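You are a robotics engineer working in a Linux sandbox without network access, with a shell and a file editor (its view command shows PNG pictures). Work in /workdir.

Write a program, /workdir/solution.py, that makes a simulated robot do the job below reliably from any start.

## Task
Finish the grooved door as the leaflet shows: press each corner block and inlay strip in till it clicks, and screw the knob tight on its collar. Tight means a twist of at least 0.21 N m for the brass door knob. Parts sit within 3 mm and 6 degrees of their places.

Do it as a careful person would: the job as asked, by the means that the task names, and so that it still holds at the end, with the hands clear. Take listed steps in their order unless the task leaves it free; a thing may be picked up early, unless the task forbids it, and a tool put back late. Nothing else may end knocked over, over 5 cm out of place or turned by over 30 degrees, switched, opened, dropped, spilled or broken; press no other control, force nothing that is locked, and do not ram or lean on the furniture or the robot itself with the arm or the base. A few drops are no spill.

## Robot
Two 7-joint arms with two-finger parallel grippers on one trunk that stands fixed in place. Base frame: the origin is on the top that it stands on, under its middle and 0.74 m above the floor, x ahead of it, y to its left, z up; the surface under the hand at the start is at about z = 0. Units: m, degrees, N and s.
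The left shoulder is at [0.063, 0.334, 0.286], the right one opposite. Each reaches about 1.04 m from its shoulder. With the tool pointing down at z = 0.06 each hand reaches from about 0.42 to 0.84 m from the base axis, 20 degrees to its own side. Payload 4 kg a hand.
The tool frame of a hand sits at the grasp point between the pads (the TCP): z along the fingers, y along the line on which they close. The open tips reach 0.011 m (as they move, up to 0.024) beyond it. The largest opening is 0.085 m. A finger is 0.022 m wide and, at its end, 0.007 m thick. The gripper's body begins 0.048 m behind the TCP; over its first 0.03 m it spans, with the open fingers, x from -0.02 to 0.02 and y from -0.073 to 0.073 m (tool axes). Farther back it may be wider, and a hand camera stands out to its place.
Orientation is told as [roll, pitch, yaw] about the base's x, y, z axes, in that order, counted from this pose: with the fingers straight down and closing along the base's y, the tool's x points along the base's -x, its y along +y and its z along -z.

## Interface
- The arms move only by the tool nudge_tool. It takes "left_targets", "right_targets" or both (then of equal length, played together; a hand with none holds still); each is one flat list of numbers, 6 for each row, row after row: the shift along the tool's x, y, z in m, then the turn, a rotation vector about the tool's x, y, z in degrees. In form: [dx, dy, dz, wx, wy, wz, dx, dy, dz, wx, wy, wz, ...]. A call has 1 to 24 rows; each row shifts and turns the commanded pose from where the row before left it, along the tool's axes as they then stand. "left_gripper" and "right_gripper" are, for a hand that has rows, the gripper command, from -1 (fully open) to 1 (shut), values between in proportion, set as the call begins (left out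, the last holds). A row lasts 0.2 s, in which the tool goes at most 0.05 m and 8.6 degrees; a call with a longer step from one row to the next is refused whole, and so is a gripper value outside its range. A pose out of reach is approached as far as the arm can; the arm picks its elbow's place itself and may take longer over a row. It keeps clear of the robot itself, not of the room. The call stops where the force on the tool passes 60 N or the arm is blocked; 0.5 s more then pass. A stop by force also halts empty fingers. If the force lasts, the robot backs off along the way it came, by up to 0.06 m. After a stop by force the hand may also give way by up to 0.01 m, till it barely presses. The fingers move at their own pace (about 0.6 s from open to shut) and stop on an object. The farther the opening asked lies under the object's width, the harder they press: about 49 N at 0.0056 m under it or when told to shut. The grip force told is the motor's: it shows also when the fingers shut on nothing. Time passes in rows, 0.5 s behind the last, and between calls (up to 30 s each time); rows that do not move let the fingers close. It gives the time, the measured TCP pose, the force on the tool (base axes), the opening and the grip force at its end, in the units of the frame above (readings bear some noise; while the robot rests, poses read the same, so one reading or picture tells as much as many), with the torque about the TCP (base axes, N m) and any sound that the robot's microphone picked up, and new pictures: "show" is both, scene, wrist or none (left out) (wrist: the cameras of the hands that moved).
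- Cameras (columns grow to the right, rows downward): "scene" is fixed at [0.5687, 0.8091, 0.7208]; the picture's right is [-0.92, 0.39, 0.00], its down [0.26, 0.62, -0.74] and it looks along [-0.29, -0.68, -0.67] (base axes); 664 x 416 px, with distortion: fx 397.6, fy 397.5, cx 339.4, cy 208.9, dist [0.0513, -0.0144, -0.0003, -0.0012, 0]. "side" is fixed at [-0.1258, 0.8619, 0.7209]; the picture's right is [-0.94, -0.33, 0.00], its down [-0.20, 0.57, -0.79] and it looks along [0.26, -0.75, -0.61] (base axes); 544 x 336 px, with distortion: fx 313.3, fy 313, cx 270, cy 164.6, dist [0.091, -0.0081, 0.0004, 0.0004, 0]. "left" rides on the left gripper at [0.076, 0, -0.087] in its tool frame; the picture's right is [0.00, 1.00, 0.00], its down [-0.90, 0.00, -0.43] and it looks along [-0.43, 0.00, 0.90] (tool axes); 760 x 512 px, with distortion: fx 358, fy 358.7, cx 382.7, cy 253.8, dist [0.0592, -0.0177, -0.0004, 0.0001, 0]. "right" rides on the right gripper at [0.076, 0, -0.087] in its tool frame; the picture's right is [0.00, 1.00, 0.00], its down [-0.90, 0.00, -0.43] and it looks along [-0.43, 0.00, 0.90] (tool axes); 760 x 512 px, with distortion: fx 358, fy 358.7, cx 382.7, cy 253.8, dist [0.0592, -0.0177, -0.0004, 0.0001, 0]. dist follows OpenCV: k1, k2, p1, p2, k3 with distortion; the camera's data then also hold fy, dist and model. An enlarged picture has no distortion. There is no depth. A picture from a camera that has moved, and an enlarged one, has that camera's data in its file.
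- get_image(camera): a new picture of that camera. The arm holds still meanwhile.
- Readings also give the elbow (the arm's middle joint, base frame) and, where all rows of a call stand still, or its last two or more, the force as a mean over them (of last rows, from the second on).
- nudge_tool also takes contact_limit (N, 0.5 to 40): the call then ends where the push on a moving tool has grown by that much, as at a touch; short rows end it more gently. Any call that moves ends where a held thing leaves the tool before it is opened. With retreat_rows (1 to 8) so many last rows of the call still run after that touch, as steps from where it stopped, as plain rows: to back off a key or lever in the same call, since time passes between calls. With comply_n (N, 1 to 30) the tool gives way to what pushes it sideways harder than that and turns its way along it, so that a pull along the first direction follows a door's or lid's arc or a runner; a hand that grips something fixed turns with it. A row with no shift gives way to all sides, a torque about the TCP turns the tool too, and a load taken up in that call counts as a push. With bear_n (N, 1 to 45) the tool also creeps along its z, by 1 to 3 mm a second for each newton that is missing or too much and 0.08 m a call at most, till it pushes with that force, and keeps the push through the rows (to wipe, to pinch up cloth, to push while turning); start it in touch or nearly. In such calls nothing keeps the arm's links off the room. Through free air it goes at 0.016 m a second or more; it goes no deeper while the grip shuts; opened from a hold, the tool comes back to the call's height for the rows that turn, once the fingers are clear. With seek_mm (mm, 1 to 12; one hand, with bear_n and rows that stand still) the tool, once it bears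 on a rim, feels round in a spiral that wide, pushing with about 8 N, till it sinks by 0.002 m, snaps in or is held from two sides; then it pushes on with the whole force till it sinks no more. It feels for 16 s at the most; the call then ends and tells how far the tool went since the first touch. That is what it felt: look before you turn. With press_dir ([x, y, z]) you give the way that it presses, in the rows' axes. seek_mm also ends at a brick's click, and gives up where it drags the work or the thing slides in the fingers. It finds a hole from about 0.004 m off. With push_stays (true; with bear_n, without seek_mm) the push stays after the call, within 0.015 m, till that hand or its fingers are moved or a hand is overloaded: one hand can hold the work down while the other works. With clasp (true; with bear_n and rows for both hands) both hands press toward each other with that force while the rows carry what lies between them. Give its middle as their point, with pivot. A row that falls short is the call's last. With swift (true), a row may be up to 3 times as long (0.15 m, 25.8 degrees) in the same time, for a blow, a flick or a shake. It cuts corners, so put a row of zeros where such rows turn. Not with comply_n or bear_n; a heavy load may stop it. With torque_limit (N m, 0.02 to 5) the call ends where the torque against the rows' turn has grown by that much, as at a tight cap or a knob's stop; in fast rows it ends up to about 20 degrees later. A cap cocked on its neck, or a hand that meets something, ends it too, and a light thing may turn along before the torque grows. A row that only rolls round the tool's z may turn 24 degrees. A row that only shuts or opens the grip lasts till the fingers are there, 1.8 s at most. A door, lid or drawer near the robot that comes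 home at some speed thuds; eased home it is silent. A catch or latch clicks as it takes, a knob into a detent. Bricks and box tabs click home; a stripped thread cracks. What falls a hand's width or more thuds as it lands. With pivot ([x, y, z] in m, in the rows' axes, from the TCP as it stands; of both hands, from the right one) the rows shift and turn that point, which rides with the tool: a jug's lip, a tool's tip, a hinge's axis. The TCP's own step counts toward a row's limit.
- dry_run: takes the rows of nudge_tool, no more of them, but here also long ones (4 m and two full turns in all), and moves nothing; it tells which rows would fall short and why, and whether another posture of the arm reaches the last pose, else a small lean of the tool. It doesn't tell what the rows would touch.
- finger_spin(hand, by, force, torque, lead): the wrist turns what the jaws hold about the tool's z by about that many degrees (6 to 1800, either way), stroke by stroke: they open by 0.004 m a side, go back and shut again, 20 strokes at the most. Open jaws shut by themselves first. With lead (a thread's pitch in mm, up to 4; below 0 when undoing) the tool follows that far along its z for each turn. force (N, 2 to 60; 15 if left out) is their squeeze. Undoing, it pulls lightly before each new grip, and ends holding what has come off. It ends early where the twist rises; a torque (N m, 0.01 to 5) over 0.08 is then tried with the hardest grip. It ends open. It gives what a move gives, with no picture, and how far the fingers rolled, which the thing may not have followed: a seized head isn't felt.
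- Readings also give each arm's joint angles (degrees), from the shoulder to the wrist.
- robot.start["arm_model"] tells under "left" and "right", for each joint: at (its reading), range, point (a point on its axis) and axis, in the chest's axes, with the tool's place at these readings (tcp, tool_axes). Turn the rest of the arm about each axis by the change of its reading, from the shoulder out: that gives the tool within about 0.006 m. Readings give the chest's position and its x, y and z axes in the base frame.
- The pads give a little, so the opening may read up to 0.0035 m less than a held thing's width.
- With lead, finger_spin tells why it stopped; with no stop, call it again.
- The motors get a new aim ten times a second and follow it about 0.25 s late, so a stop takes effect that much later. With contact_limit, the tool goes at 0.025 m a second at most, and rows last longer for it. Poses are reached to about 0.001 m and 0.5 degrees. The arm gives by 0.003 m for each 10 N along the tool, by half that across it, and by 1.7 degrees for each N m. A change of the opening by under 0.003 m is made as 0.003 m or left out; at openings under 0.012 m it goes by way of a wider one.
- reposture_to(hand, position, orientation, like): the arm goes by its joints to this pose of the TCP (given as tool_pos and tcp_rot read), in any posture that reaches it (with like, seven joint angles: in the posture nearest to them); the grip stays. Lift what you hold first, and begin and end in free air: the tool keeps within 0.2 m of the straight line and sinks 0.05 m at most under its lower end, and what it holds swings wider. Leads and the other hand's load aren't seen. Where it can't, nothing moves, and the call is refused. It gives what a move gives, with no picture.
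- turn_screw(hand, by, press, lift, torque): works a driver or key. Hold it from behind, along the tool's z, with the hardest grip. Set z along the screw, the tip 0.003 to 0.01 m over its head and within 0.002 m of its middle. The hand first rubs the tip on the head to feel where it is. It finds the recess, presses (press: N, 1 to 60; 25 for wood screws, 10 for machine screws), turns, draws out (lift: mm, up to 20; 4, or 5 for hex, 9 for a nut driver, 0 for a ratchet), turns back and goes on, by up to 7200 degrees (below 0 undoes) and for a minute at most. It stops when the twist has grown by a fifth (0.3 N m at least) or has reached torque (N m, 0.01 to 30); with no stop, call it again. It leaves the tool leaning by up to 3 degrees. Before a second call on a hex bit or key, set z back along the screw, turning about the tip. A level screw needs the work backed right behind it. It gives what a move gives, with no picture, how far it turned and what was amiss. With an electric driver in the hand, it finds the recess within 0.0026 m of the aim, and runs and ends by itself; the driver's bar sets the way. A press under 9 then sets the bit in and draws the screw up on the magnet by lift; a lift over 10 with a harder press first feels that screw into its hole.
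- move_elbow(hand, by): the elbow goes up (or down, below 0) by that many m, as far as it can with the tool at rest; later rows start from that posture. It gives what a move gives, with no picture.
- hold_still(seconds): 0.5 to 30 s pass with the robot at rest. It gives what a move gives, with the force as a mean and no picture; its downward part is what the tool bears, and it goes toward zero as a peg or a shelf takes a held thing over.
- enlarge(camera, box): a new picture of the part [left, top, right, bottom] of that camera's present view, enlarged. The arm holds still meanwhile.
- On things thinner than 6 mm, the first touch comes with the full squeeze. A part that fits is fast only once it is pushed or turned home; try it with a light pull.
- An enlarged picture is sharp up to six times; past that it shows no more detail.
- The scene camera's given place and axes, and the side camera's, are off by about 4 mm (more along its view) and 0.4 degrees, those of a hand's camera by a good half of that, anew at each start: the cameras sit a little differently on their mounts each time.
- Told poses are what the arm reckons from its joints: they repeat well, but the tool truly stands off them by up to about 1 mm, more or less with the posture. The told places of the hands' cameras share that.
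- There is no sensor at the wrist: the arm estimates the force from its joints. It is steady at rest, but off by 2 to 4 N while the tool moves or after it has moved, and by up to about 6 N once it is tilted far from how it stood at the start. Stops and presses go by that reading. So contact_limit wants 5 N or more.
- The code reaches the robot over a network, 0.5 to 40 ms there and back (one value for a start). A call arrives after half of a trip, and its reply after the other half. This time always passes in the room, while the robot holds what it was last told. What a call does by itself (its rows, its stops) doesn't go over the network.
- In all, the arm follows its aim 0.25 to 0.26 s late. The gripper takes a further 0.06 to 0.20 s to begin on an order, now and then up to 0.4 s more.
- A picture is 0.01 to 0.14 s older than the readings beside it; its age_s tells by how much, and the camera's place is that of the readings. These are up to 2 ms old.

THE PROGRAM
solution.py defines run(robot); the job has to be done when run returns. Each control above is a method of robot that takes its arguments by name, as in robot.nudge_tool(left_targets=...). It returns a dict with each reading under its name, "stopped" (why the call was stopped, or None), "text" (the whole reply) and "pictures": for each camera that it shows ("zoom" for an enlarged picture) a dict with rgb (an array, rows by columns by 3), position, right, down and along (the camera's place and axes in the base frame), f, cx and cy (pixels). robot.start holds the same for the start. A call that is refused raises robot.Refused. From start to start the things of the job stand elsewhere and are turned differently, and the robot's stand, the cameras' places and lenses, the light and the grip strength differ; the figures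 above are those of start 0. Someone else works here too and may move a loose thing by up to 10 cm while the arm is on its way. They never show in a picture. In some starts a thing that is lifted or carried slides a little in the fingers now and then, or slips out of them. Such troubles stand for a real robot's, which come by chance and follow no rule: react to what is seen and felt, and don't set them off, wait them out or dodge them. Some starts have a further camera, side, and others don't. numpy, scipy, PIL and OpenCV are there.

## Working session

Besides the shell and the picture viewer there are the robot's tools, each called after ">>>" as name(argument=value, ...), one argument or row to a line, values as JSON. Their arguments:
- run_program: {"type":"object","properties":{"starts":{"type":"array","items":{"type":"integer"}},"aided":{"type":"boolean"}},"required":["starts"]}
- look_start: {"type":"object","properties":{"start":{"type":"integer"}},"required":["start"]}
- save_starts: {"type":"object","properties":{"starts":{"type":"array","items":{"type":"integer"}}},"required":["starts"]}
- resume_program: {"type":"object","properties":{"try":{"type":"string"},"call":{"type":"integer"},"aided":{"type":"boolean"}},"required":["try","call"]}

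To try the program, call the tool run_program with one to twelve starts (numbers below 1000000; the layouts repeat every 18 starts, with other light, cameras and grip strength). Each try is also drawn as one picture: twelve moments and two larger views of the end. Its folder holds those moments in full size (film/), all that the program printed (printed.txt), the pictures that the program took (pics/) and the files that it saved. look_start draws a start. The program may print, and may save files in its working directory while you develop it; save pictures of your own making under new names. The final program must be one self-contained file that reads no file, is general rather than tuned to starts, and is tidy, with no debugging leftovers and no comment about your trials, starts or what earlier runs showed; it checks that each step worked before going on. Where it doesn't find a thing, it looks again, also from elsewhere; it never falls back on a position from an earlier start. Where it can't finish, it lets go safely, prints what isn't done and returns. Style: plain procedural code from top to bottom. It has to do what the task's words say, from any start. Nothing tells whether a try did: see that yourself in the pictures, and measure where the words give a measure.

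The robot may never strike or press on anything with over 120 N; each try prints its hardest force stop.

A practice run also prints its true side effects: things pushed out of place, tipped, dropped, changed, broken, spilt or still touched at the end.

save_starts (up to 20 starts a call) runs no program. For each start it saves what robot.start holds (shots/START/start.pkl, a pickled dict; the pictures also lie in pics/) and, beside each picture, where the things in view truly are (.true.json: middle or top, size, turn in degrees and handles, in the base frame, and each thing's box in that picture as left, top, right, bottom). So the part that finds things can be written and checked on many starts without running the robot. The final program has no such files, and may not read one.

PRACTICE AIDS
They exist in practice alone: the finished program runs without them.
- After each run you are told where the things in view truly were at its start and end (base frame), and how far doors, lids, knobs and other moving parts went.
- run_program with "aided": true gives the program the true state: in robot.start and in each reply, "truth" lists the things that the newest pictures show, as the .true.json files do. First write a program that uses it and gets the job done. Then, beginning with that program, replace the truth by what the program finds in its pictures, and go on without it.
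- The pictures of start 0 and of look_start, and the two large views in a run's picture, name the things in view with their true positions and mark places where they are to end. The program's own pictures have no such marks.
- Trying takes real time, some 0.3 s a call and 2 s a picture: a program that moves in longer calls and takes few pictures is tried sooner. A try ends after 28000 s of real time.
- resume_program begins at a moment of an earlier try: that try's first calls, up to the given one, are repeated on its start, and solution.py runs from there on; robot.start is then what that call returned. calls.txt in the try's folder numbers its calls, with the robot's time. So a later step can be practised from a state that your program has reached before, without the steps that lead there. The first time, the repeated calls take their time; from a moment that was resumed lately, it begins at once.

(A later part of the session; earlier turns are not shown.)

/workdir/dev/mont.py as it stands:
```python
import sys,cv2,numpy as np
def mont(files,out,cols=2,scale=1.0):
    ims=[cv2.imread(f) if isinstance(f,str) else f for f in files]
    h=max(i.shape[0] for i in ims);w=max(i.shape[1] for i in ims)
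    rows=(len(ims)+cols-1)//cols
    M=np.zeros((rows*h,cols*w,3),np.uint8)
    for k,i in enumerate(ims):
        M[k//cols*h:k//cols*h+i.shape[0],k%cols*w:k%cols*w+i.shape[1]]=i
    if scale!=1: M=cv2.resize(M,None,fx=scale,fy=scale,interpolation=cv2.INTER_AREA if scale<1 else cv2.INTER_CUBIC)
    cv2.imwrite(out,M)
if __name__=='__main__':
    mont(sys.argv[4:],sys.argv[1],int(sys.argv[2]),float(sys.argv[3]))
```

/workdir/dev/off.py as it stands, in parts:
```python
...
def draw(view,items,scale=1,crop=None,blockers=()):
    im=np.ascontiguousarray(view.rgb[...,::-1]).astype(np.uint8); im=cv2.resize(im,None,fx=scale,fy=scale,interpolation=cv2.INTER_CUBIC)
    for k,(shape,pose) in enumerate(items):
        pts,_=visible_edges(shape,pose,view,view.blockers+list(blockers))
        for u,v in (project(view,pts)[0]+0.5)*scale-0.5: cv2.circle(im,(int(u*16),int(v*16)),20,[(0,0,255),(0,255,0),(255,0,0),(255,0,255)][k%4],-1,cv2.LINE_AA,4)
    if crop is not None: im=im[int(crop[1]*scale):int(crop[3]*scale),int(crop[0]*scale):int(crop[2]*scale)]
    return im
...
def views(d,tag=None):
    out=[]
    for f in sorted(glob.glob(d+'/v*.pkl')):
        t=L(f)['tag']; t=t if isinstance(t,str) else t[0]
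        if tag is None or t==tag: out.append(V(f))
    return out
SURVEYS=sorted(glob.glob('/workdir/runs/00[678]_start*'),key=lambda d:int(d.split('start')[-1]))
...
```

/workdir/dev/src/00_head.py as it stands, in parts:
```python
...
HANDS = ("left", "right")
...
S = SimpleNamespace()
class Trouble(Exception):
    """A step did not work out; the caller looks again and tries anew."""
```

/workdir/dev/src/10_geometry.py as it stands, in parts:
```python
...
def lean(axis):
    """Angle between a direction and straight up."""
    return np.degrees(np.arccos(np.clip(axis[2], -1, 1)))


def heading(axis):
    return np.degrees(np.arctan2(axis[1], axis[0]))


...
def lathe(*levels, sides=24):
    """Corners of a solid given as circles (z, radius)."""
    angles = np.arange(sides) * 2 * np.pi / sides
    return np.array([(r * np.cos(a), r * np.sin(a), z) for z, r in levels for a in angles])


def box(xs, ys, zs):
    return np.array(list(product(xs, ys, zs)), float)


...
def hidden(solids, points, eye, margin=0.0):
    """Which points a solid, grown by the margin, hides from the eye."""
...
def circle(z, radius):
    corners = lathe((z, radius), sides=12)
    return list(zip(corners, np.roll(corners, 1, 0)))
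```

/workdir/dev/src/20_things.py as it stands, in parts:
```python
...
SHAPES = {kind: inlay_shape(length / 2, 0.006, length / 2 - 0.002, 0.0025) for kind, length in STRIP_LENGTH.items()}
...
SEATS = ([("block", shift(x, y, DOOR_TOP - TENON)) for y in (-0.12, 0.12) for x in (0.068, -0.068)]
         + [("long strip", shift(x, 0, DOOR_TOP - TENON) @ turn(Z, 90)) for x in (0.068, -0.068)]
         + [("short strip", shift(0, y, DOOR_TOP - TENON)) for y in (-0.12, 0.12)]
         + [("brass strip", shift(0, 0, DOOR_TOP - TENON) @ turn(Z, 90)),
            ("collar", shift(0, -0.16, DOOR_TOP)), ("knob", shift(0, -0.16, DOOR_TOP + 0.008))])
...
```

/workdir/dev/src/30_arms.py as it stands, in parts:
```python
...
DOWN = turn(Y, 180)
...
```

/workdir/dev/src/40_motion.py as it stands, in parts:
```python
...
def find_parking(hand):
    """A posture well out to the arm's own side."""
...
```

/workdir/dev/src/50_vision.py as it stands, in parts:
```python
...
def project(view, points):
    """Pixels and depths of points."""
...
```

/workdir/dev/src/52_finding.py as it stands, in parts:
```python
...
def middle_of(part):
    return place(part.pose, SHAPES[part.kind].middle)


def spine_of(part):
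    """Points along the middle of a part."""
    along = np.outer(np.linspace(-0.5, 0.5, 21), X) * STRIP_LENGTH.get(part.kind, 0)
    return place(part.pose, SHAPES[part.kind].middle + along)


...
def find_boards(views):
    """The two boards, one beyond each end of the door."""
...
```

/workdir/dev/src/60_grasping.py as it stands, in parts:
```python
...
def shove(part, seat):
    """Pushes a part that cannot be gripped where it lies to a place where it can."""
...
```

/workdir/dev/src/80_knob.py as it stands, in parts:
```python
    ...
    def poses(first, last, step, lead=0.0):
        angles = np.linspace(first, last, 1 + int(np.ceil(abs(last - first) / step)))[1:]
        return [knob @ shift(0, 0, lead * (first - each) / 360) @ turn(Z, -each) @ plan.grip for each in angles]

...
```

```bash
cd /workdir; cat > dev/t4.py <<'E'
exec(open('/workdir/dev/off.py').read())
ims=[]
for d in SURVEYS:
    if d[-2:] not in ('23','27'): continue
    R=pickle.load(open('/tmp/rec_%s.pkl'%d[-2:],'rb')); vs=views(d,'survey'); S.boards=find_boards(vs); S.done=6
    S.lens={v.hand:v for v in vs}; S.parking={h:find_parking(h) for h in HANDS}; S.load=dict.fromkeys(HANDS)
    for h in HANDS:
        S.reading[h+'_joint angles']=S.parking[h].joints; P=S.parking[h].poses[0]; S.reading[h+'_tool_pos']=P[:3,3]; S.reading[h+'_tcp_rot']=Rotation.from_matrix((P@DOWN)[:3,:3]).as_euler('xyz',degrees=True)
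    S.loose=[SimpleNamespace(kind=r[1],pose=r[2],failures=0,yaw=heading(r[2][:3,0])) for r in R if r[1] in('short strip','brass strip','collar','knob')]
    part=min([p for p in S.loose if p.kind=='short strip'],key=lambda p:norm(middle_of(p)))
    print(spine_of(part)[[0,-1]],S.door[:3,3])
    def go_alone(p): print('shove plan',p.hand,p.joints.round(),p.cost,p.gap,p.poses[1][:3,3],p.poses[2][:3,3],lean(-p.poses[1][:3,2])); raise Trouble('ok')
    t=time.time()
    try: shove(part,SEATS[6][1])
    except Trouble as e: print(e,time.time()-t)
    v=max(vs,key=lambda v:-norm(project(v,middle_of(part)[None])[0][0]-v.centre)-1000*hidden(v.blockers,middle_of(part)[None],v.eye)[0])
    im=draw(v,[(SHAPES[part.kind],part.pose)])
    for c in (lathe((0, 0.053), (0.085, 0.053), sides=12),box((-0.12, 0.079), (-0.028, 0.028), (0.075, 0.105))):
        for u in project(v,c)[0]: cv2.circle(im,tuple(u.astype(int).tolist()),3,(0,255,0),-1)
    ims.append(im)
cv2.imwrite('dev/m.png',np.hstack(ims))
E
python3 dev/t4.py
```

```text
[[ 0.089  -0.0679  0.0058]
 [ 0.1175  0.0393  0.0059]] [0.33 0.15 0.  ]
shove plan left [ 55.  51. -15.  91. -21.  66. 141.] 0.8056988704936664 0.027270026679704164 [ 0.0911 -0.0876  0.0295] [ 0.1011 -0.0499  0.0295] 39.999999999999986
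ok 0.5534608364105225
[[0.1246 0.0221 0.0062]
 [0.0631 0.1146 0.0055]] [0.33 0.15 0.  ]
shove plan right [ 26.  46. -30. 114. -19.  45. 134.] 0.9641339740198517 0.02728752804837096 [0.143  0.0037 0.0295] [0.1214 0.0361 0.0295] 39.999999999999986
ok 0.3999214172363281
```

View /workdir/dev/m.png

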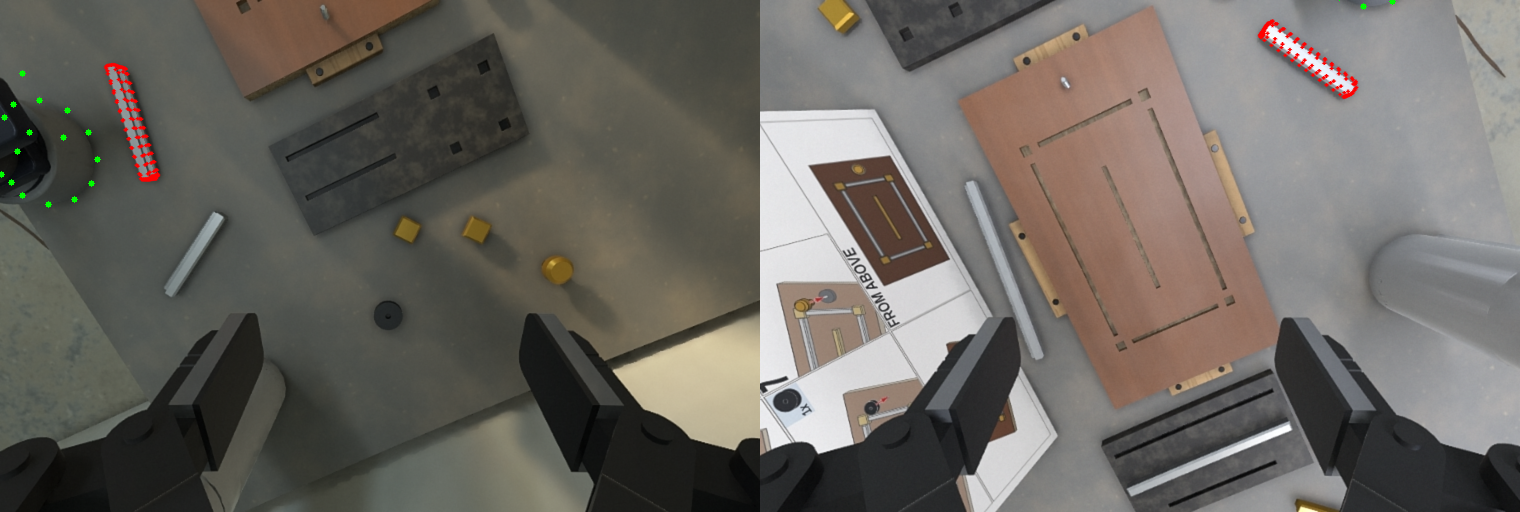

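```bash
cd /workdir; wc -l dev/src/*.py; cat dev/build.sh; cat dev/lg.sh
```

```text
   27 dev/src/00_head.py
  119 dev/src/10_geometry.py
   79 dev/src/20_things.py
  270 dev/src/30_arms.py
  181 dev/src/40_motion.py
  189 dev/src/50_vision.py
  150 dev/src/52_finding.py
  196 dev/src/55_looking.py
  323 dev/src/60_grasping.py
  136 dev/src/70_seating.py
   68 dev/src/80_knob.py
  101 dev/src/90_run.py
 1839 total
#!/bin/bash
# build.sh            -> final solution.py ; build.sh dev [extra.py..] -> with hooks
cd /workdir
if [ -z "$1" ]; then cat dev/src/*.py > solution.py; else shift; (echo "import os; os.environ['OPENBLAS_NUM_THREADS']=os.environ['OMP_NUM_THREADS']='1'"; cat dev/src/*.py dev/hooks.py "$@") > solution.py; fi
python3 -m py_compile solution.py && wc -l solution.py; python3 -m pyflakes solution.py 2>/dev/null
#!/bin/bash
# lg.sh run from to : compact log between sim times
awk -v a=${2:-0} -v b=${3:-99999} '{t=substr($1,2)+0; if (t>=a && t<=b) print}' $1/log.txt | grep -v -e '< recognise' -e '> fetch' -e '> find' -e '< find' -e '> pick_up' -e '< pick_up' -e 'the force on the tool changed' -e '< press ->' -e '< insert' | sed -e 's/  */ /g' -e 's/; the commanded pose.*//' -e 's/merit=[0-9.]*//' -e 's/kind=//g' -e 's/pose=//g' | cut -c1-${W:-175}
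```

```bash
cd /workdir; cat dev/src/00_head.py dev/src/10_geometry.py dev/src/20_things.py dev/src/30_arms.py
```

```text
"""Finish the grooved door: corner blocks, inlay strips, collar and knob, in the leaflet's order.

Lengths are in metres, angles in degrees and forces in newtons. A pose is a 4x4 matrix in the base frame.
A part's own frame has its origin in the middle of its underside, z up through its head and x along its length.
"""
from itertools import combinations, product
from types import SimpleNamespace

import cv2
import numpy as np
from numpy.linalg import inv, norm
from scipy.spatial import ConvexHull
from scipy.spatial.distance import cdist
from scipy.spatial.transform import Rotation

HANDS = ("left", "right")
OTHER = {"left": "right", "right": "left"}
X, Y, Z = np.eye(3)

# What the robot knows at the moment; run() fills it.
S = SimpleNamespace()


class Trouble(Exception):
    """A step did not work out; the caller looks again and tries anew."""


# ---------------------------------------------------------------- geometry

def shift(x=0.0, y=0.0, z=0.0):
    pose = np.eye(4)
    pose[:3, 3] = x, y, z
    return pose


def turn(axis, degrees):
    pose = np.eye(4)
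    pose[:3, :3] = Rotation.from_rotvec(np.asarray(axis) * degrees, degrees=True).as_matrix()
    return pose


def twist(step):
    """The pose that a shift and a rotation vector lead to."""
    return shift(*step[:3]) @ turn(np.asarray(step[3:]), 1.0)


def step_between(start, end):
    """The shift and rotation vector from one pose to another, in the axes of the first."""
    change = inv(start) @ end
    return np.r_[change[:3, 3], Rotation.from_matrix(change[:3, :3]).as_rotvec(degrees=True)]


def place(pose, points):
    return np.asarray(points) @ pose[:3, :3].T + pose[:3, 3]


def lean(axis):
    """Angle between a direction and straight up."""
    return np.degrees(np.arccos(np.clip(axis[2], -1, 1)))


def heading(axis):
    return np.degrees(np.arctan2(axis[1], axis[0]))


def stack(*levels):
    """Corners of a solid given as rectangles (z, half length, half width)."""
    return np.array([(sx * hx, sy * hy, z) for z, hx, hy in levels for sx in (-1, 1) for sy in (-1, 1)])


def lathe(*levels, sides=24):
    """Corners of a solid given as circles (z, radius)."""
    angles = np.arange(sides) * 2 * np.pi / sides
    return np.array([(r * np.cos(a), r * np.sin(a), z) for z, r in levels for a in angles])


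def box(xs, ys, zs):
    return np.array(list(product(xs, ys, zs)), float)


def solid(corners):
    """The bounding planes of a convex solid, as rows (outward normal, offset)."""
    planes = ConvexHull(corners).equations
    repeated = np.triu(np.abs(planes[:, None] - planes).max(2) < 1e-6, 1).any(0)
    return planes[~repeated]


def moved(pose, solids):
    return [planes @ inv(pose) for planes in solids]


def distance_to(solids, points):
    """Distance from each point to the nearest solid, never too large, and below zero inside."""
    nearest = np.full(points.shape[:-1], np.inf)
    for planes in solids:
        nearest = np.minimum(nearest, (points @ planes[:, :3].T + planes[:, 3]).max(-1))
    return nearest


def hidden(solids, points, eye, margin=0.0):
    """Which points a solid, grown by the margin, hides from the eye."""
    result = np.zeros(len(points), bool)
    for planes in solids:
        at_point = points @ planes[:, :3].T + planes[:, 3] - margin
        at_eye = planes[:, :3] @ eye + planes[:, 3] - margin
        crossing = at_point / (at_point - at_eye + 1e-12)
        enters = np.where(at_point > 0, np.where(at_eye > 0, 2.0, crossing), 0.0).max(1)
        leaves = np.where((at_point <= 0) & (at_eye > 0), crossing, 1.0).min(1)
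        result |= enters < leaves
    return result


def make_shape(*pieces, lines=(), spacing=0.0015, most=12):
    """A thing made of convex pieces and of lines on upward faces, with sample points along its edges."""
    solids = [solid(corners) for corners in pieces]
    edges = [(np.array(a, float), np.array(b, float), Z, Z) for a, b in lines]
    for corners, planes in zip(pieces, solids):
        touching = np.abs(corners @ planes[:, :3].T + planes[:, 3]) < 1e-7
        for i, j in combinations(range(len(planes)), 2):
            ends = corners[touching[:, i] & touching[:, j]]
            if len(ends) == 2:
                edges.append((ends[0], ends[1], planes[i, :3], planes[j, :3]))
    samples = []
    for a, b, face, next_face in edges:
        count = int(np.clip(norm(b - a) / spacing, 1, most))
        if 0.9 < face @ next_face < 0.9999:
            count = min(count, 3)
        samples += [(a + (b - a) * (k + 0.5) / count, (b - a) / norm(b - a), face, next_face) for k in range(count)]
    points, tangents, faces, next_faces = np.array(samples).transpose(1, 0, 2)
    bend = (faces * next_faces).sum(1)
    corners = np.vstack(pieces) if pieces else points
    return SimpleNamespace(pieces=pieces, solids=solids, points=points, tangents=tangents, faces=faces,
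                           next_faces=next_faces, smooth=(bend > 0.9) & (bend < 0.9999), corners=corners,
                           middle=(corners.min(0) + corners.max(0)) / 2)


def rectangle(x, y, z, hx, hy):
    corners = [(x - hx, y - hy, z), (x + hx, y - hy, z), (x + hx, y + hy, z), (x - hx, y + hy, z)]
    return list(zip(corners, corners[1:] + corners[:1]))


def circle(z, radius):
    corners = lathe((z, radius), sides=12)
    return list(zip(corners, np.roll(corners, 1, 0)))


# ---------------------------------------------------------------- the things of the job

TENON = 0.006
HEAD_TOP = 0.016
DOOR_TOP = 0.018
BOARD_TOP = 0.012
STUD_TOP = 0.036
STRIP_LENGTH = {"long strip": 0.215, "short strip": 0.111, "brass strip": 0.150}


def inlay_shape(hx, hy, tenon_x, tenon_y):
    """A chamfered head on a chamfered tenon or tongue."""
    head = stack((TENON, hx, hy), (0.014, hx, hy), (HEAD_TOP, hx - 0.002, hy - 0.002))
    tenon = stack((0, tenon_x - 0.0015, tenon_y - 0.0015), (0.0015, tenon_x, tenon_y), (TENON, tenon_x, tenon_y))
    return make_shape(head, tenon)


SHAPES = {kind: inlay_shape(length / 2, 0.006, length / 2 - 0.002, 0.0025) for kind, length in STRIP_LENGTH.items()}
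SHAPES["block"] = inlay_shape(0.012, 0.012, 0.005, 0.005)
SHAPES["collar"] = make_shape(lathe((0, 0.017), (0.008, 0.017)), lines=circle(0.008, 0.0034))
SHAPES["knob"] = make_shape(lathe((0.016, 0.015), (0.026, 0.015), (0.030, 0.011)), lathe((0, 0.008), (0.016, 0.008)))

# Where the parts belong, in the leaflet's order, in the door's frame (on the table under its middle, stud towards -y).
SEATS = ([("block", shift(x, y, DOOR_TOP - TENON)) for y in (-0.12, 0.12) for x in (0.068, -0.068)]
         + [("long strip", shift(x, 0, DOOR_TOP - TENON) @ turn(Z, 90)) for x in (0.068, -0.068)]
         + [("short strip", shift(0, y, DOOR_TOP - TENON)) for y in (-0.12, 0.12)]
         + [("brass strip", shift(0, 0, DOOR_TOP - TENON) @ turn(Z, 90)),
            ("collar", shift(0, -0.16, DOOR_TOP)), ("knob", shift(0, -0.16, DOOR_TOP + 0.008))])

DOOR_LINES = sum([rectangle(0, 0, DOOR_TOP, 0.108, 0.19), rectangle(0, 0, DOOR_TOP, 0.0027, 0.0732)]
                 + [rectangle(x, y, DOOR_TOP, 0.0052, 0.0052) for x in (-0.068, 0.068) for y in (-0.12, 0.12)]
                 + [rectangle(x, 0, DOOR_TOP, 0.0027, 0.1057) for x in (-0.068, 0.068)]
                 + [rectangle(0, y, DOOR_TOP, 0.0537, 0.0027) for y in (-0.12, 0.12)], [])
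DOOR = make_shape(lines=DOOR_LINES, spacing=0.003, most=30)
DOOR_SLAB = solid(stack((0, 0.108, 0.19), (DOOR_TOP, 0.108, 0.19)))
CLEATS = [solid(stack((0, 0.124, 0.058), (0.014, 0.124, 0.058))), solid(stack((0, 0.041, 0.206), (0.014, 0.041, 0.206)))]
STUD = solid(lathe((DOOR_TOP, 0.0033), (STUD_TOP, 0.0033), sides=8) + [0, -0.16, 0])
TABLE_X, TABLE_Y = (-0.38, 0.42), (-0.625, 0.625)
TABLE_TOP = np.array([[0, 0, 1.0, 0]])
WALLS = [np.array([[-1.0, 0, 0, TABLE_X[1] + 0.01]]), np.array([[0, 1.0, 0, -TABLE_Y[0] + 0.01]])]

BOARDS = {"short board": make_shape(stack((0, 0.1275, 0.0525), (BOARD_TOP, 0.1275, 0.0525)), spacing=0.005, most=30),
          "long board": make_shape(stack((0, 0.115, 0.065), (BOARD_TOP, 0.115, 0.065)), spacing=0.005, most=30)}

# The leaflet leans back from its lower edge; its frame lies under the middle of that edge.
LEAFLET_FACE = np.array([(0, -0.21, 0.003), (0, 0.21, 0.003), (0.151, 0.21, 0.265), (0.151, -0.21, 0.265)])
LEAFLET = make_shape(lines=list(zip(LEAFLET_FACE, np.roll(LEAFLET_FACE, 1, 0))), spacing=0.005, most=40)
LEAFLET_BODY = solid(np.vstack([LEAFLET_FACE, LEAFLET_FACE[2:] + [0.008, 0, 0], box((0, 0.195), (-0.21, 0.21), [0])]))
LEAFLET_ZONE = solid(np.vstack([LEAFLET_FACE * [1, 1.8, 1], box((0, 0.4), (-0.38, 0.38), [0])]) + [0.12, 0, 0])

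# The camera mast between the arms, in the base frame.
MAST = [solid(lathe((0, 0.053), (0.085, 0.053), sides=12)),
        solid(box((-0.12, 0.079), (-0.028, 0.028), (0.075, 0.105))),
        solid(np.vstack([lathe((0.1, 0.022), sides=8), lathe((0.74, 0.028), sides=8) + [-0.165, 0, 0]])),
        solid(box((-0.2, -0.03), (-0.06, 0.06), (0.72, 0.95)))]

PAD_HALF_WIDTH = 0.011
PAD_LENGTH = 0.0375
WIDEST = 0.0852
CAMERA_MOUNT = shift(0.076, 0, -0.087) @ turn(Y, -25.5) @ turn(Z, 90)


def tip_depth(opening):
    """How far the finger tips reach beyond the TCP."""
    return np.sqrt(0.0575 ** 2 - (opening / 2 - 0.0055) ** 2) - 0.033


def finger_pieces(opening):
    """Corners of both fingers' pads, then of their backs and links, and of the palm, in the tool frame."""
    a, tip = opening / 2, tip_depth(opening)
    pad = box((-PAD_HALF_WIDTH, PAD_HALF_WIDTH), (a, a + 0.007), (tip - PAD_LENGTH, tip))
    back = [(0.009, a + 0.007, tip - 0.004), (0.009, a + 0.013, tip - 0.009), (0.009, a + 0.016, tip - 0.04),
            (0.009, a + 0.007, tip - 0.04)]
    link = [(0.0135, a, tip - 0.039), (0.0135, a + 0.028, tip - 0.036), (0.0135, a + 0.035, tip - 0.045),
            (0.02, a, tip - 0.062), (0.02, 0.065 + a / 4, -0.064), (0.02, 0.005, -0.09), (0.02, 0.05 + a / 2, -0.095)]
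    finger = [pad] + [np.vstack([piece, np.array(piece) * [-1, 1, 1]]) for piece in (back, link)]
    return [piece * [1, side, 1] for piece in finger for side in (1, -1)] + [box((-0.02, 0.02), (-0.04, 0.04), (-0.1, -0.046))]


# ---------------------------------------------------------------- the arms: reach and clearance

DOWN = turn(Y, 180)
SWIVELS = np.arange(-75, 76, 15.0)
WORK_FLOOR, TRAVEL_FLOOR = np.array([[0, 0, 1.0, -0.012]]), np.array([[0, 0, 1.0, -0.04]])
NO_SPHERES = np.zeros((0, 4))

# Spheres round the links, as (joint, next joint, share of the way, radius), and round the hand, as (x, y, z, radius).
LINK_SPHERES = np.array([(0, 1, s, 0.05) for s in (-1.0, -0.6, -0.2, 0.2, 0.6, 1.0)]
                        + [(1, 3, s, 0.052) for s in np.linspace(0.12, 1, 8)]
                        + [(3, 5, s, 0.047) for s in np.linspace(0.17, 1, 6)]
                        + [(5, 6, s, 0.044) for s in (0.25, 0.5, 0.75, 1.0)])
TRUNK_SPHERES = 12
HAND_SPHERES = np.array([(0, 0, -0.118, 0.042), (0.083, 0, -0.097, 0.025), (-0.04, 0, -0.1, 0.028),
                         (0.058, -0.025, -0.151, 0.028), (0.058, 0.025, -0.151, 0.028),
                         (0, -0.047, -0.07, 0.028), (0, 0, -0.072, 0.029), (0, 0.047, -0.07, 0.028)])


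def read_arm(start, hand):
    """The arm with all joints at zero, where it stands straight up and its axes are z and y in turn."""
    model = start["arm_model"][hand]
    points = np.array(model["point"] + [model["tcp"]]) + start["chest position"]
    axes = np.vstack([model["axis"], model["tool_axes"]])
    for joint, angle in enumerate(model["at"]):
        back = turn(axes[joint] / norm(axes[joint]), -angle)
        points[joint + 1:] = place(back, points[joint + 1:] - points[joint]) + points[joint]
        axes[joint + 1:] = place(back, axes[joint + 1:])
    limits = np.array(model["range"], float) + np.outer([5, 5, 5, 2, 5, 4, 8], [1, -1])
    limits[[3, 5], 0] = 14, 12
    return SimpleNamespace(points=points, signs=np.round(axes[:7].sum(1)), tool=np.round(axes[7:].T), limits=limits)


def spin(axis, radians):
    return Rotation.from_rotvec(np.outer(np.nan_to_num(radians), axis)).as_matrix()


def forward(hand, joints):
    """The joints' places and the tool's pose for each row of joint angles."""
    arm = S.arms[hand]
    angles = np.radians(np.atleast_2d(joints)) * arm.signs
    points, axes = [np.tile(arm.points[0], (len(angles), 1))], np.eye(3)
    for joint in range(7):
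        axes = axes @ spin(Y if joint % 2 else Z, angles[:, joint])
        points.append(points[-1] + axes @ (arm.points[joint + 1] - arm.points[joint]))
    tools = np.tile(np.eye(4), (len(angles), 1, 1))
    tools[:, :3, :3], tools[:, :3, 3] = axes @ arm.tool, points[-1]
    return np.stack(points, 1), tools


def inverse(hand, pose):
    """Joint angles with the elbow up for each swivel of the third joint; NaN where that is out of reach."""
    arm = S.arms[hand]
    points = arm.points
    upper, fore, wrist_to_tool = np.diff(points[[1, 3, 5, 7], 2])
    out, back = np.diff(points[[0, 2, 5], 1])
    wrist = pose[:3, 3] - wrist_to_tool * pose[:3, 2] - [*points[0, :2], points[1, 2]]
    a3 = np.radians(SWIVELS) * arm.signs[2]
    cosine, sine = 2 * upper * fore, 2 * out * fore * np.sin(a3)
    rest = wrist @ wrist - out ** 2 - back ** 2 - upper ** 2 - fore ** 2 - 2 * out * back * np.cos(a3)
    with np.errstate(invalid="ignore"):
        a4 = np.arctan2(sine, cosine) + np.arccos(rest / np.hypot(cosine, sine))
        ahead = fore * np.sin(a4) * np.cos(a3) - back * np.sin(a3)
        aside = out + fore * np.sin(a4) * np.sin(a3) + back * np.cos(a3)
        radial = np.sqrt(wrist[0] ** 2 + wrist[1] ** 2 - aside ** 2)
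    a2 = np.arctan2(radial, wrist[2]) - np.arctan2(ahead, upper + fore * np.cos(a4))
    a1 = np.arctan2(wrist[1], wrist[0]) - np.arctan2(aside, radial)
    left = (spin(Z, a1) @ spin(Y, a2) @ spin(Z, a3) @ spin(Y, a4)).transpose(0, 2, 1) @ pose[:3, :3] @ arm.tool.T
    a5, a7 = np.arctan2(left[:, 1, 2], left[:, 0, 2]), np.arctan2(left[:, 2, 1], -left[:, 2, 0])
    a6 = np.arccos(np.clip(left[:, 2, 2], -1, 1))
    joints = (np.degrees(np.stack([a1, a2, a3, a4, a5, a6, a7], 1)) * arm.signs + 180) % 360 - 180
    joints[~((joints >= arm.limits[:, 0]) & (joints <= arm.limits[:, 1])).all(1)] = np.nan
    return joints


def follow(hand, joints, poses):
    """The postures that the arm takes when its tool is led through close poses: it turns its joints as little as it can."""
    postures = []
    for pose in poses:
        for share in (0.5, 1.0):
            tools = forward(hand, joints + np.eye(8, 7, -1) * 0.01)[1]
            changes = inv(tools[0]) @ tools[1:]
            jacobian = np.c_[changes[:, :3, 3], np.degrees(changes[:, [2, 0, 1], [1, 2, 0]])].T / 0.01
            joints = joints + share * np.linalg.pinv(jacobian) @ step_between(tools[0], pose)
        postures.append(joints)
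    return np.array(postures)


def poses_through(start, poses, stride=0.048):
    """Poses a row apart that lead from the start through the given ones in straight lines."""
    result = []
    for pose in poses:
        step = step_between(start, pose)
        count = max(1, int(np.ceil(max(norm(step[:3]) / stride, norm(step[3:]) / 8.4))))
        result += [start @ twist(step * (k + 1) / count) for k in range(count)]
        start = pose
    return result


def spheres(hand, joints, extra=NO_SPHERES):
    """Centres and radii of the spheres round an arm, its hand, and extra spheres in the tool frame."""
    points, tools = forward(hand, joints)
    first, second = LINK_SPHERES[:, :2].astype(int).T
    links = points[:, first] + (points[:, second] - points[:, first]) * LINK_SPHERES[:, 2:3]
    local = np.vstack([HAND_SPHERES, extra])
    carried = local[:, :3] @ tools[:, :3, :3].transpose(0, 2, 1) + tools[:, None, :3, 3]
    return np.concatenate([links, carried], 1), np.r_[LINK_SPHERES[:, 3], local[:, 3]]


def finger_spheres(opening, load=None):
    """Spheres round the fingers and the part that they hold."""
    a, tip = opening / 2, tip_depth(opening)
    result = [(0, side * (a + out), tip - back, radius) for side in (-1, 1)
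              for out, back, radius in ((0.004, 0.008, 0.014), (0.006, 0.027, 0.015), (0.016, 0.048, 0.022))]
    if load:
        half = STRIP_LENGTH.get(load.kind, 0) / 2
        along = SHAPES[load.kind].middle + np.outer(np.linspace(-half, half, 1 + int(half / 0.011)), X)
        result += [(*point, 0.011 if half else 0.02) for point in place(load.grip, along)]
    return np.array(result)


def finger_points(opening):
    """Points on the fingers' outsides, in the tool frame, for close work."""
    profile = [(0, 0), (0, 0.004), (0, 0.009), (0, 0.015), (0.0035, 0), (0.0068, 0), (0.0075, 0.004), (0.0125, 0.009),
               (0.0135, 0.015), (0.0145, 0.023), (0.016, 0.033), (0.028, 0.036), (0.035, 0.045)]
    return np.array([(x * (PAD_HALF_WIDTH if out < 0.008 or back > 0.035 else 0.009), side * (opening / 2 + out),
                      tip_depth(opening) - back) for x in np.linspace(-1, 1, 7) for out, back in profile for side in (-1, 1)])


def tall_things():
    return MAST + S.leaflet + moved(S.door, WALLS)


def trunks():
    return [solid(lathe((0, 0.048), (0.3, 0.048), sides=12) + S.arms[hand].points[0] * [1, 1, 0]) for hand in HANDS]


def board_solids():
    return [planes for board in S.boards for planes in moved(board.pose, BOARDS[board.kind].solids)]


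def seated_parts():
    return [SimpleNamespace(kind=kind, pose=S.door @ seat) for kind, seat in SEATS[:S.done]]


def solids_of(parts):
    return [planes for part in parts for planes in moved(part.pose, SHAPES[part.kind].solids)]


def things_near(point, but=None, reach=0.2):
    """The solids near a place that fingers have to keep off."""
    solids = [TABLE_TOP] + moved(S.door, [DOOR_SLAB, STUD] + CLEATS) + board_solids() + tall_things() + trunks()
    solids += solids_of(part for part in S.loose + seated_parts() if part is not but)
    return [planes for planes in solids if distance_to([planes], point[None])[0] < reach]


def arm_solids(hand):
    """Rough solids round an arm and its hand, for telling what they hide from a camera."""
    points = forward(hand, joints_of(hand))[0][0]
    ends = [points[0] * [1, 1, 0], points[1], points[3], points[5], points[7] + (points[6] - points[7]) * 0.6]
    ball = lathe((-0.055, 0.03), (-0.02, 0.06), (0.02, 0.06), (0.055, 0.03), sides=6)
    fingers = moved(tool_pose(hand), [solid(piece) for piece in finger_pieces(opening_of(hand))])
    return [solid(np.vstack([a + ball, b + ball])) for a, b in zip(ends, ends[1:])] + fingers


def clearance(hand, joints, extra=NO_SPHERES, floor=WORK_FLOOR, beside=None):
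    """For each row of joint angles, the least gap between the arm and tall things, the floor, itself and the other arm.

    The other arm is taken as it stands, or in the posture given as beside.
    """
    centres, radii = spheres(hand, joints, extra)
    other = OTHER[hand]
    if beside:
        theirs, their_radii = spheres(other, beside.joints, finger_spheres(0.016))
    else:
        theirs, their_radii = spheres(other, joints_of(other), finger_spheres(opening_of(other), S.load[other]))
    gaps = distance_to(tall_things() + [floor], centres[:, 6:]) - radii[6:]
    between = cdist(centres[:, 6:].reshape(-1, 3), theirs[0]) - their_radii
    outer = len(LINK_SPHERES) - 4
    within = (norm(centres[:, outer:, None] - centres[:, None, :TRUNK_SPHERES], axis=-1)
              - radii[outer:, None] - radii[:TRUNK_SPHERES])
    return np.minimum(np.minimum(gaps, between.min(1).reshape(gaps.shape) - radii[6:]).min(1), within.min((1, 2)))


def best_posture(hand, poses, extra=NO_SPHERES, floor=WORK_FLOOR, beside=None):
    """The easiest posture that carries the tool through all the poses, with its cost; None if there is none.

    The other arm is taken to be parked, or in the posture given as beside.
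    """
    joints = np.array([inverse(hand, pose) for pose in poses])
    usable = (np.abs(np.diff(joints, axis=0, prepend=joints[:1])) < 90).all((0, 2))
    if not usable.any():
        return None
    joints = joints[:, usable]
    gap = clearance(hand, joints.reshape(-1, 7), extra, floor, beside or S.parking[OTHER[hand]]).reshape(len(poses), -1).min(0)
    limits = S.arms[hand].limits
    room = np.minimum(joints - limits[:, 0], limits[:, 1] - joints).min(0)
    cost = (np.maximum(0, 1 - room / [20, 20, 20, 8, 20, 15, 20]).sum(1) + (joints[0, :, 2] / 60) ** 2
            + 2 * np.maximum(0, 1 - gap / 0.03) + np.abs(joints[0] - joints_of(hand)).max(1) / 250)
    cost[gap < 0.008] = np.inf
    best = cost.argmin()
    if np.isfinite(cost[best]):
        return SimpleNamespace(hand=hand, joints=joints[0, best], cost=cost[best], poses=poses, gap=gap[best])


def cheapest(choices):
    return min(filter(None, choices), key=lambda choice: choice.cost, default=None)


def joint_line(start, end, degrees=2.5):
    return np.linspace(start, end, 2 + int(np.abs(end - start).max() / degrees))


def off_table(points):
    """How far points lie outside the part of the table from which a fallen thing can be picked up."""
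    x, y, _ = place(inv(S.door), points).T
    behind_leaflet = 0.015 - distance_to(S.leaflet, points * [1, 1, 0] + [-0.12, 0, 0.001])
    return np.max([TABLE_X[0] - x, x - TABLE_X[1], TABLE_Y[0] - y, y - TABLE_Y[1], behind_leaflet - 0.04], axis=0)


def passage_check(hand, goal):
    """A test whether postures on the way to the goal leave enough room; less will do close to a narrow start or goal."""
    extra = finger_spheres(opening_of(hand), S.load[hand])
    ends = np.array([joints_of(hand), goal])
    end_gaps = clearance(hand, ends, extra, TRAVEL_FLOOR) - 0.003
    end_places = forward(hand, ends)[0][:, -1]

    def leaves_room(postures):
        places = forward(hand, postures)[0][:, -1]
        from_ends = norm(places[:, None] - end_places, axis=-1)
        if S.load[hand] and (off_table(places) > np.maximum(off_table(end_places).max() + 0.01, -0.04)).any():
            return False
        needed = np.minimum(0.025, (end_gaps + 0.15 * from_ends).min(1))
        return (clearance(hand, postures, extra, TRAVEL_FLOOR) >= needed).all()

    return leaves_room


def plan_route(hand, goal):
    """Postures to go through, by straight lines in the joints, that keep the arm and its load clear of everything."""
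    start, leaves_room = joints_of(hand), passage_check(hand, goal)

    def is_clear(a, b):
        return leaves_room(joint_line(a, b))

    def branch_to(via, tree):
        nearest = sorted(tree[1:], key=lambda path: np.abs(path[-1] - via).sum())[:2]
        return next((path + [via] for path in tree[:1] + nearest if is_clear(path[-1], via)), None)

    if is_clear(start, goal):
        return [goal]
    trees, routes = ([[start]], [[goal]]), []
    for attempt in range(1500):
        spread = S.random.uniform(4, min(50, 10 + attempt / 8)) * np.array([1, 1, 0.2, 1, 0.5, 0.7, 1])
        tree = min(trees, key=len)
        around = tree[S.random.integers(len(tree))][-1] if attempt % 2 else start + (goal - start) * S.random.random()
        via = np.clip(S.random.normal(around, spread), *S.arms[hand].limits.T)
        if not leaves_room(via):
            continue
        outward, inward = (branch_to(via, tree) for tree in trees)
        if outward and inward:
            routes.append(outward + inward[-2::-1])
        elif outward or inward:
            trees[inward is not None].append(outward or inward)
        if len(routes) >= 8:
            break
    if not routes:
        raise Trouble("no clear way for the %s arm" % hand)
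    return min(routes, key=lambda route: np.abs(np.diff(route, axis=0)).sum())[1:]
```

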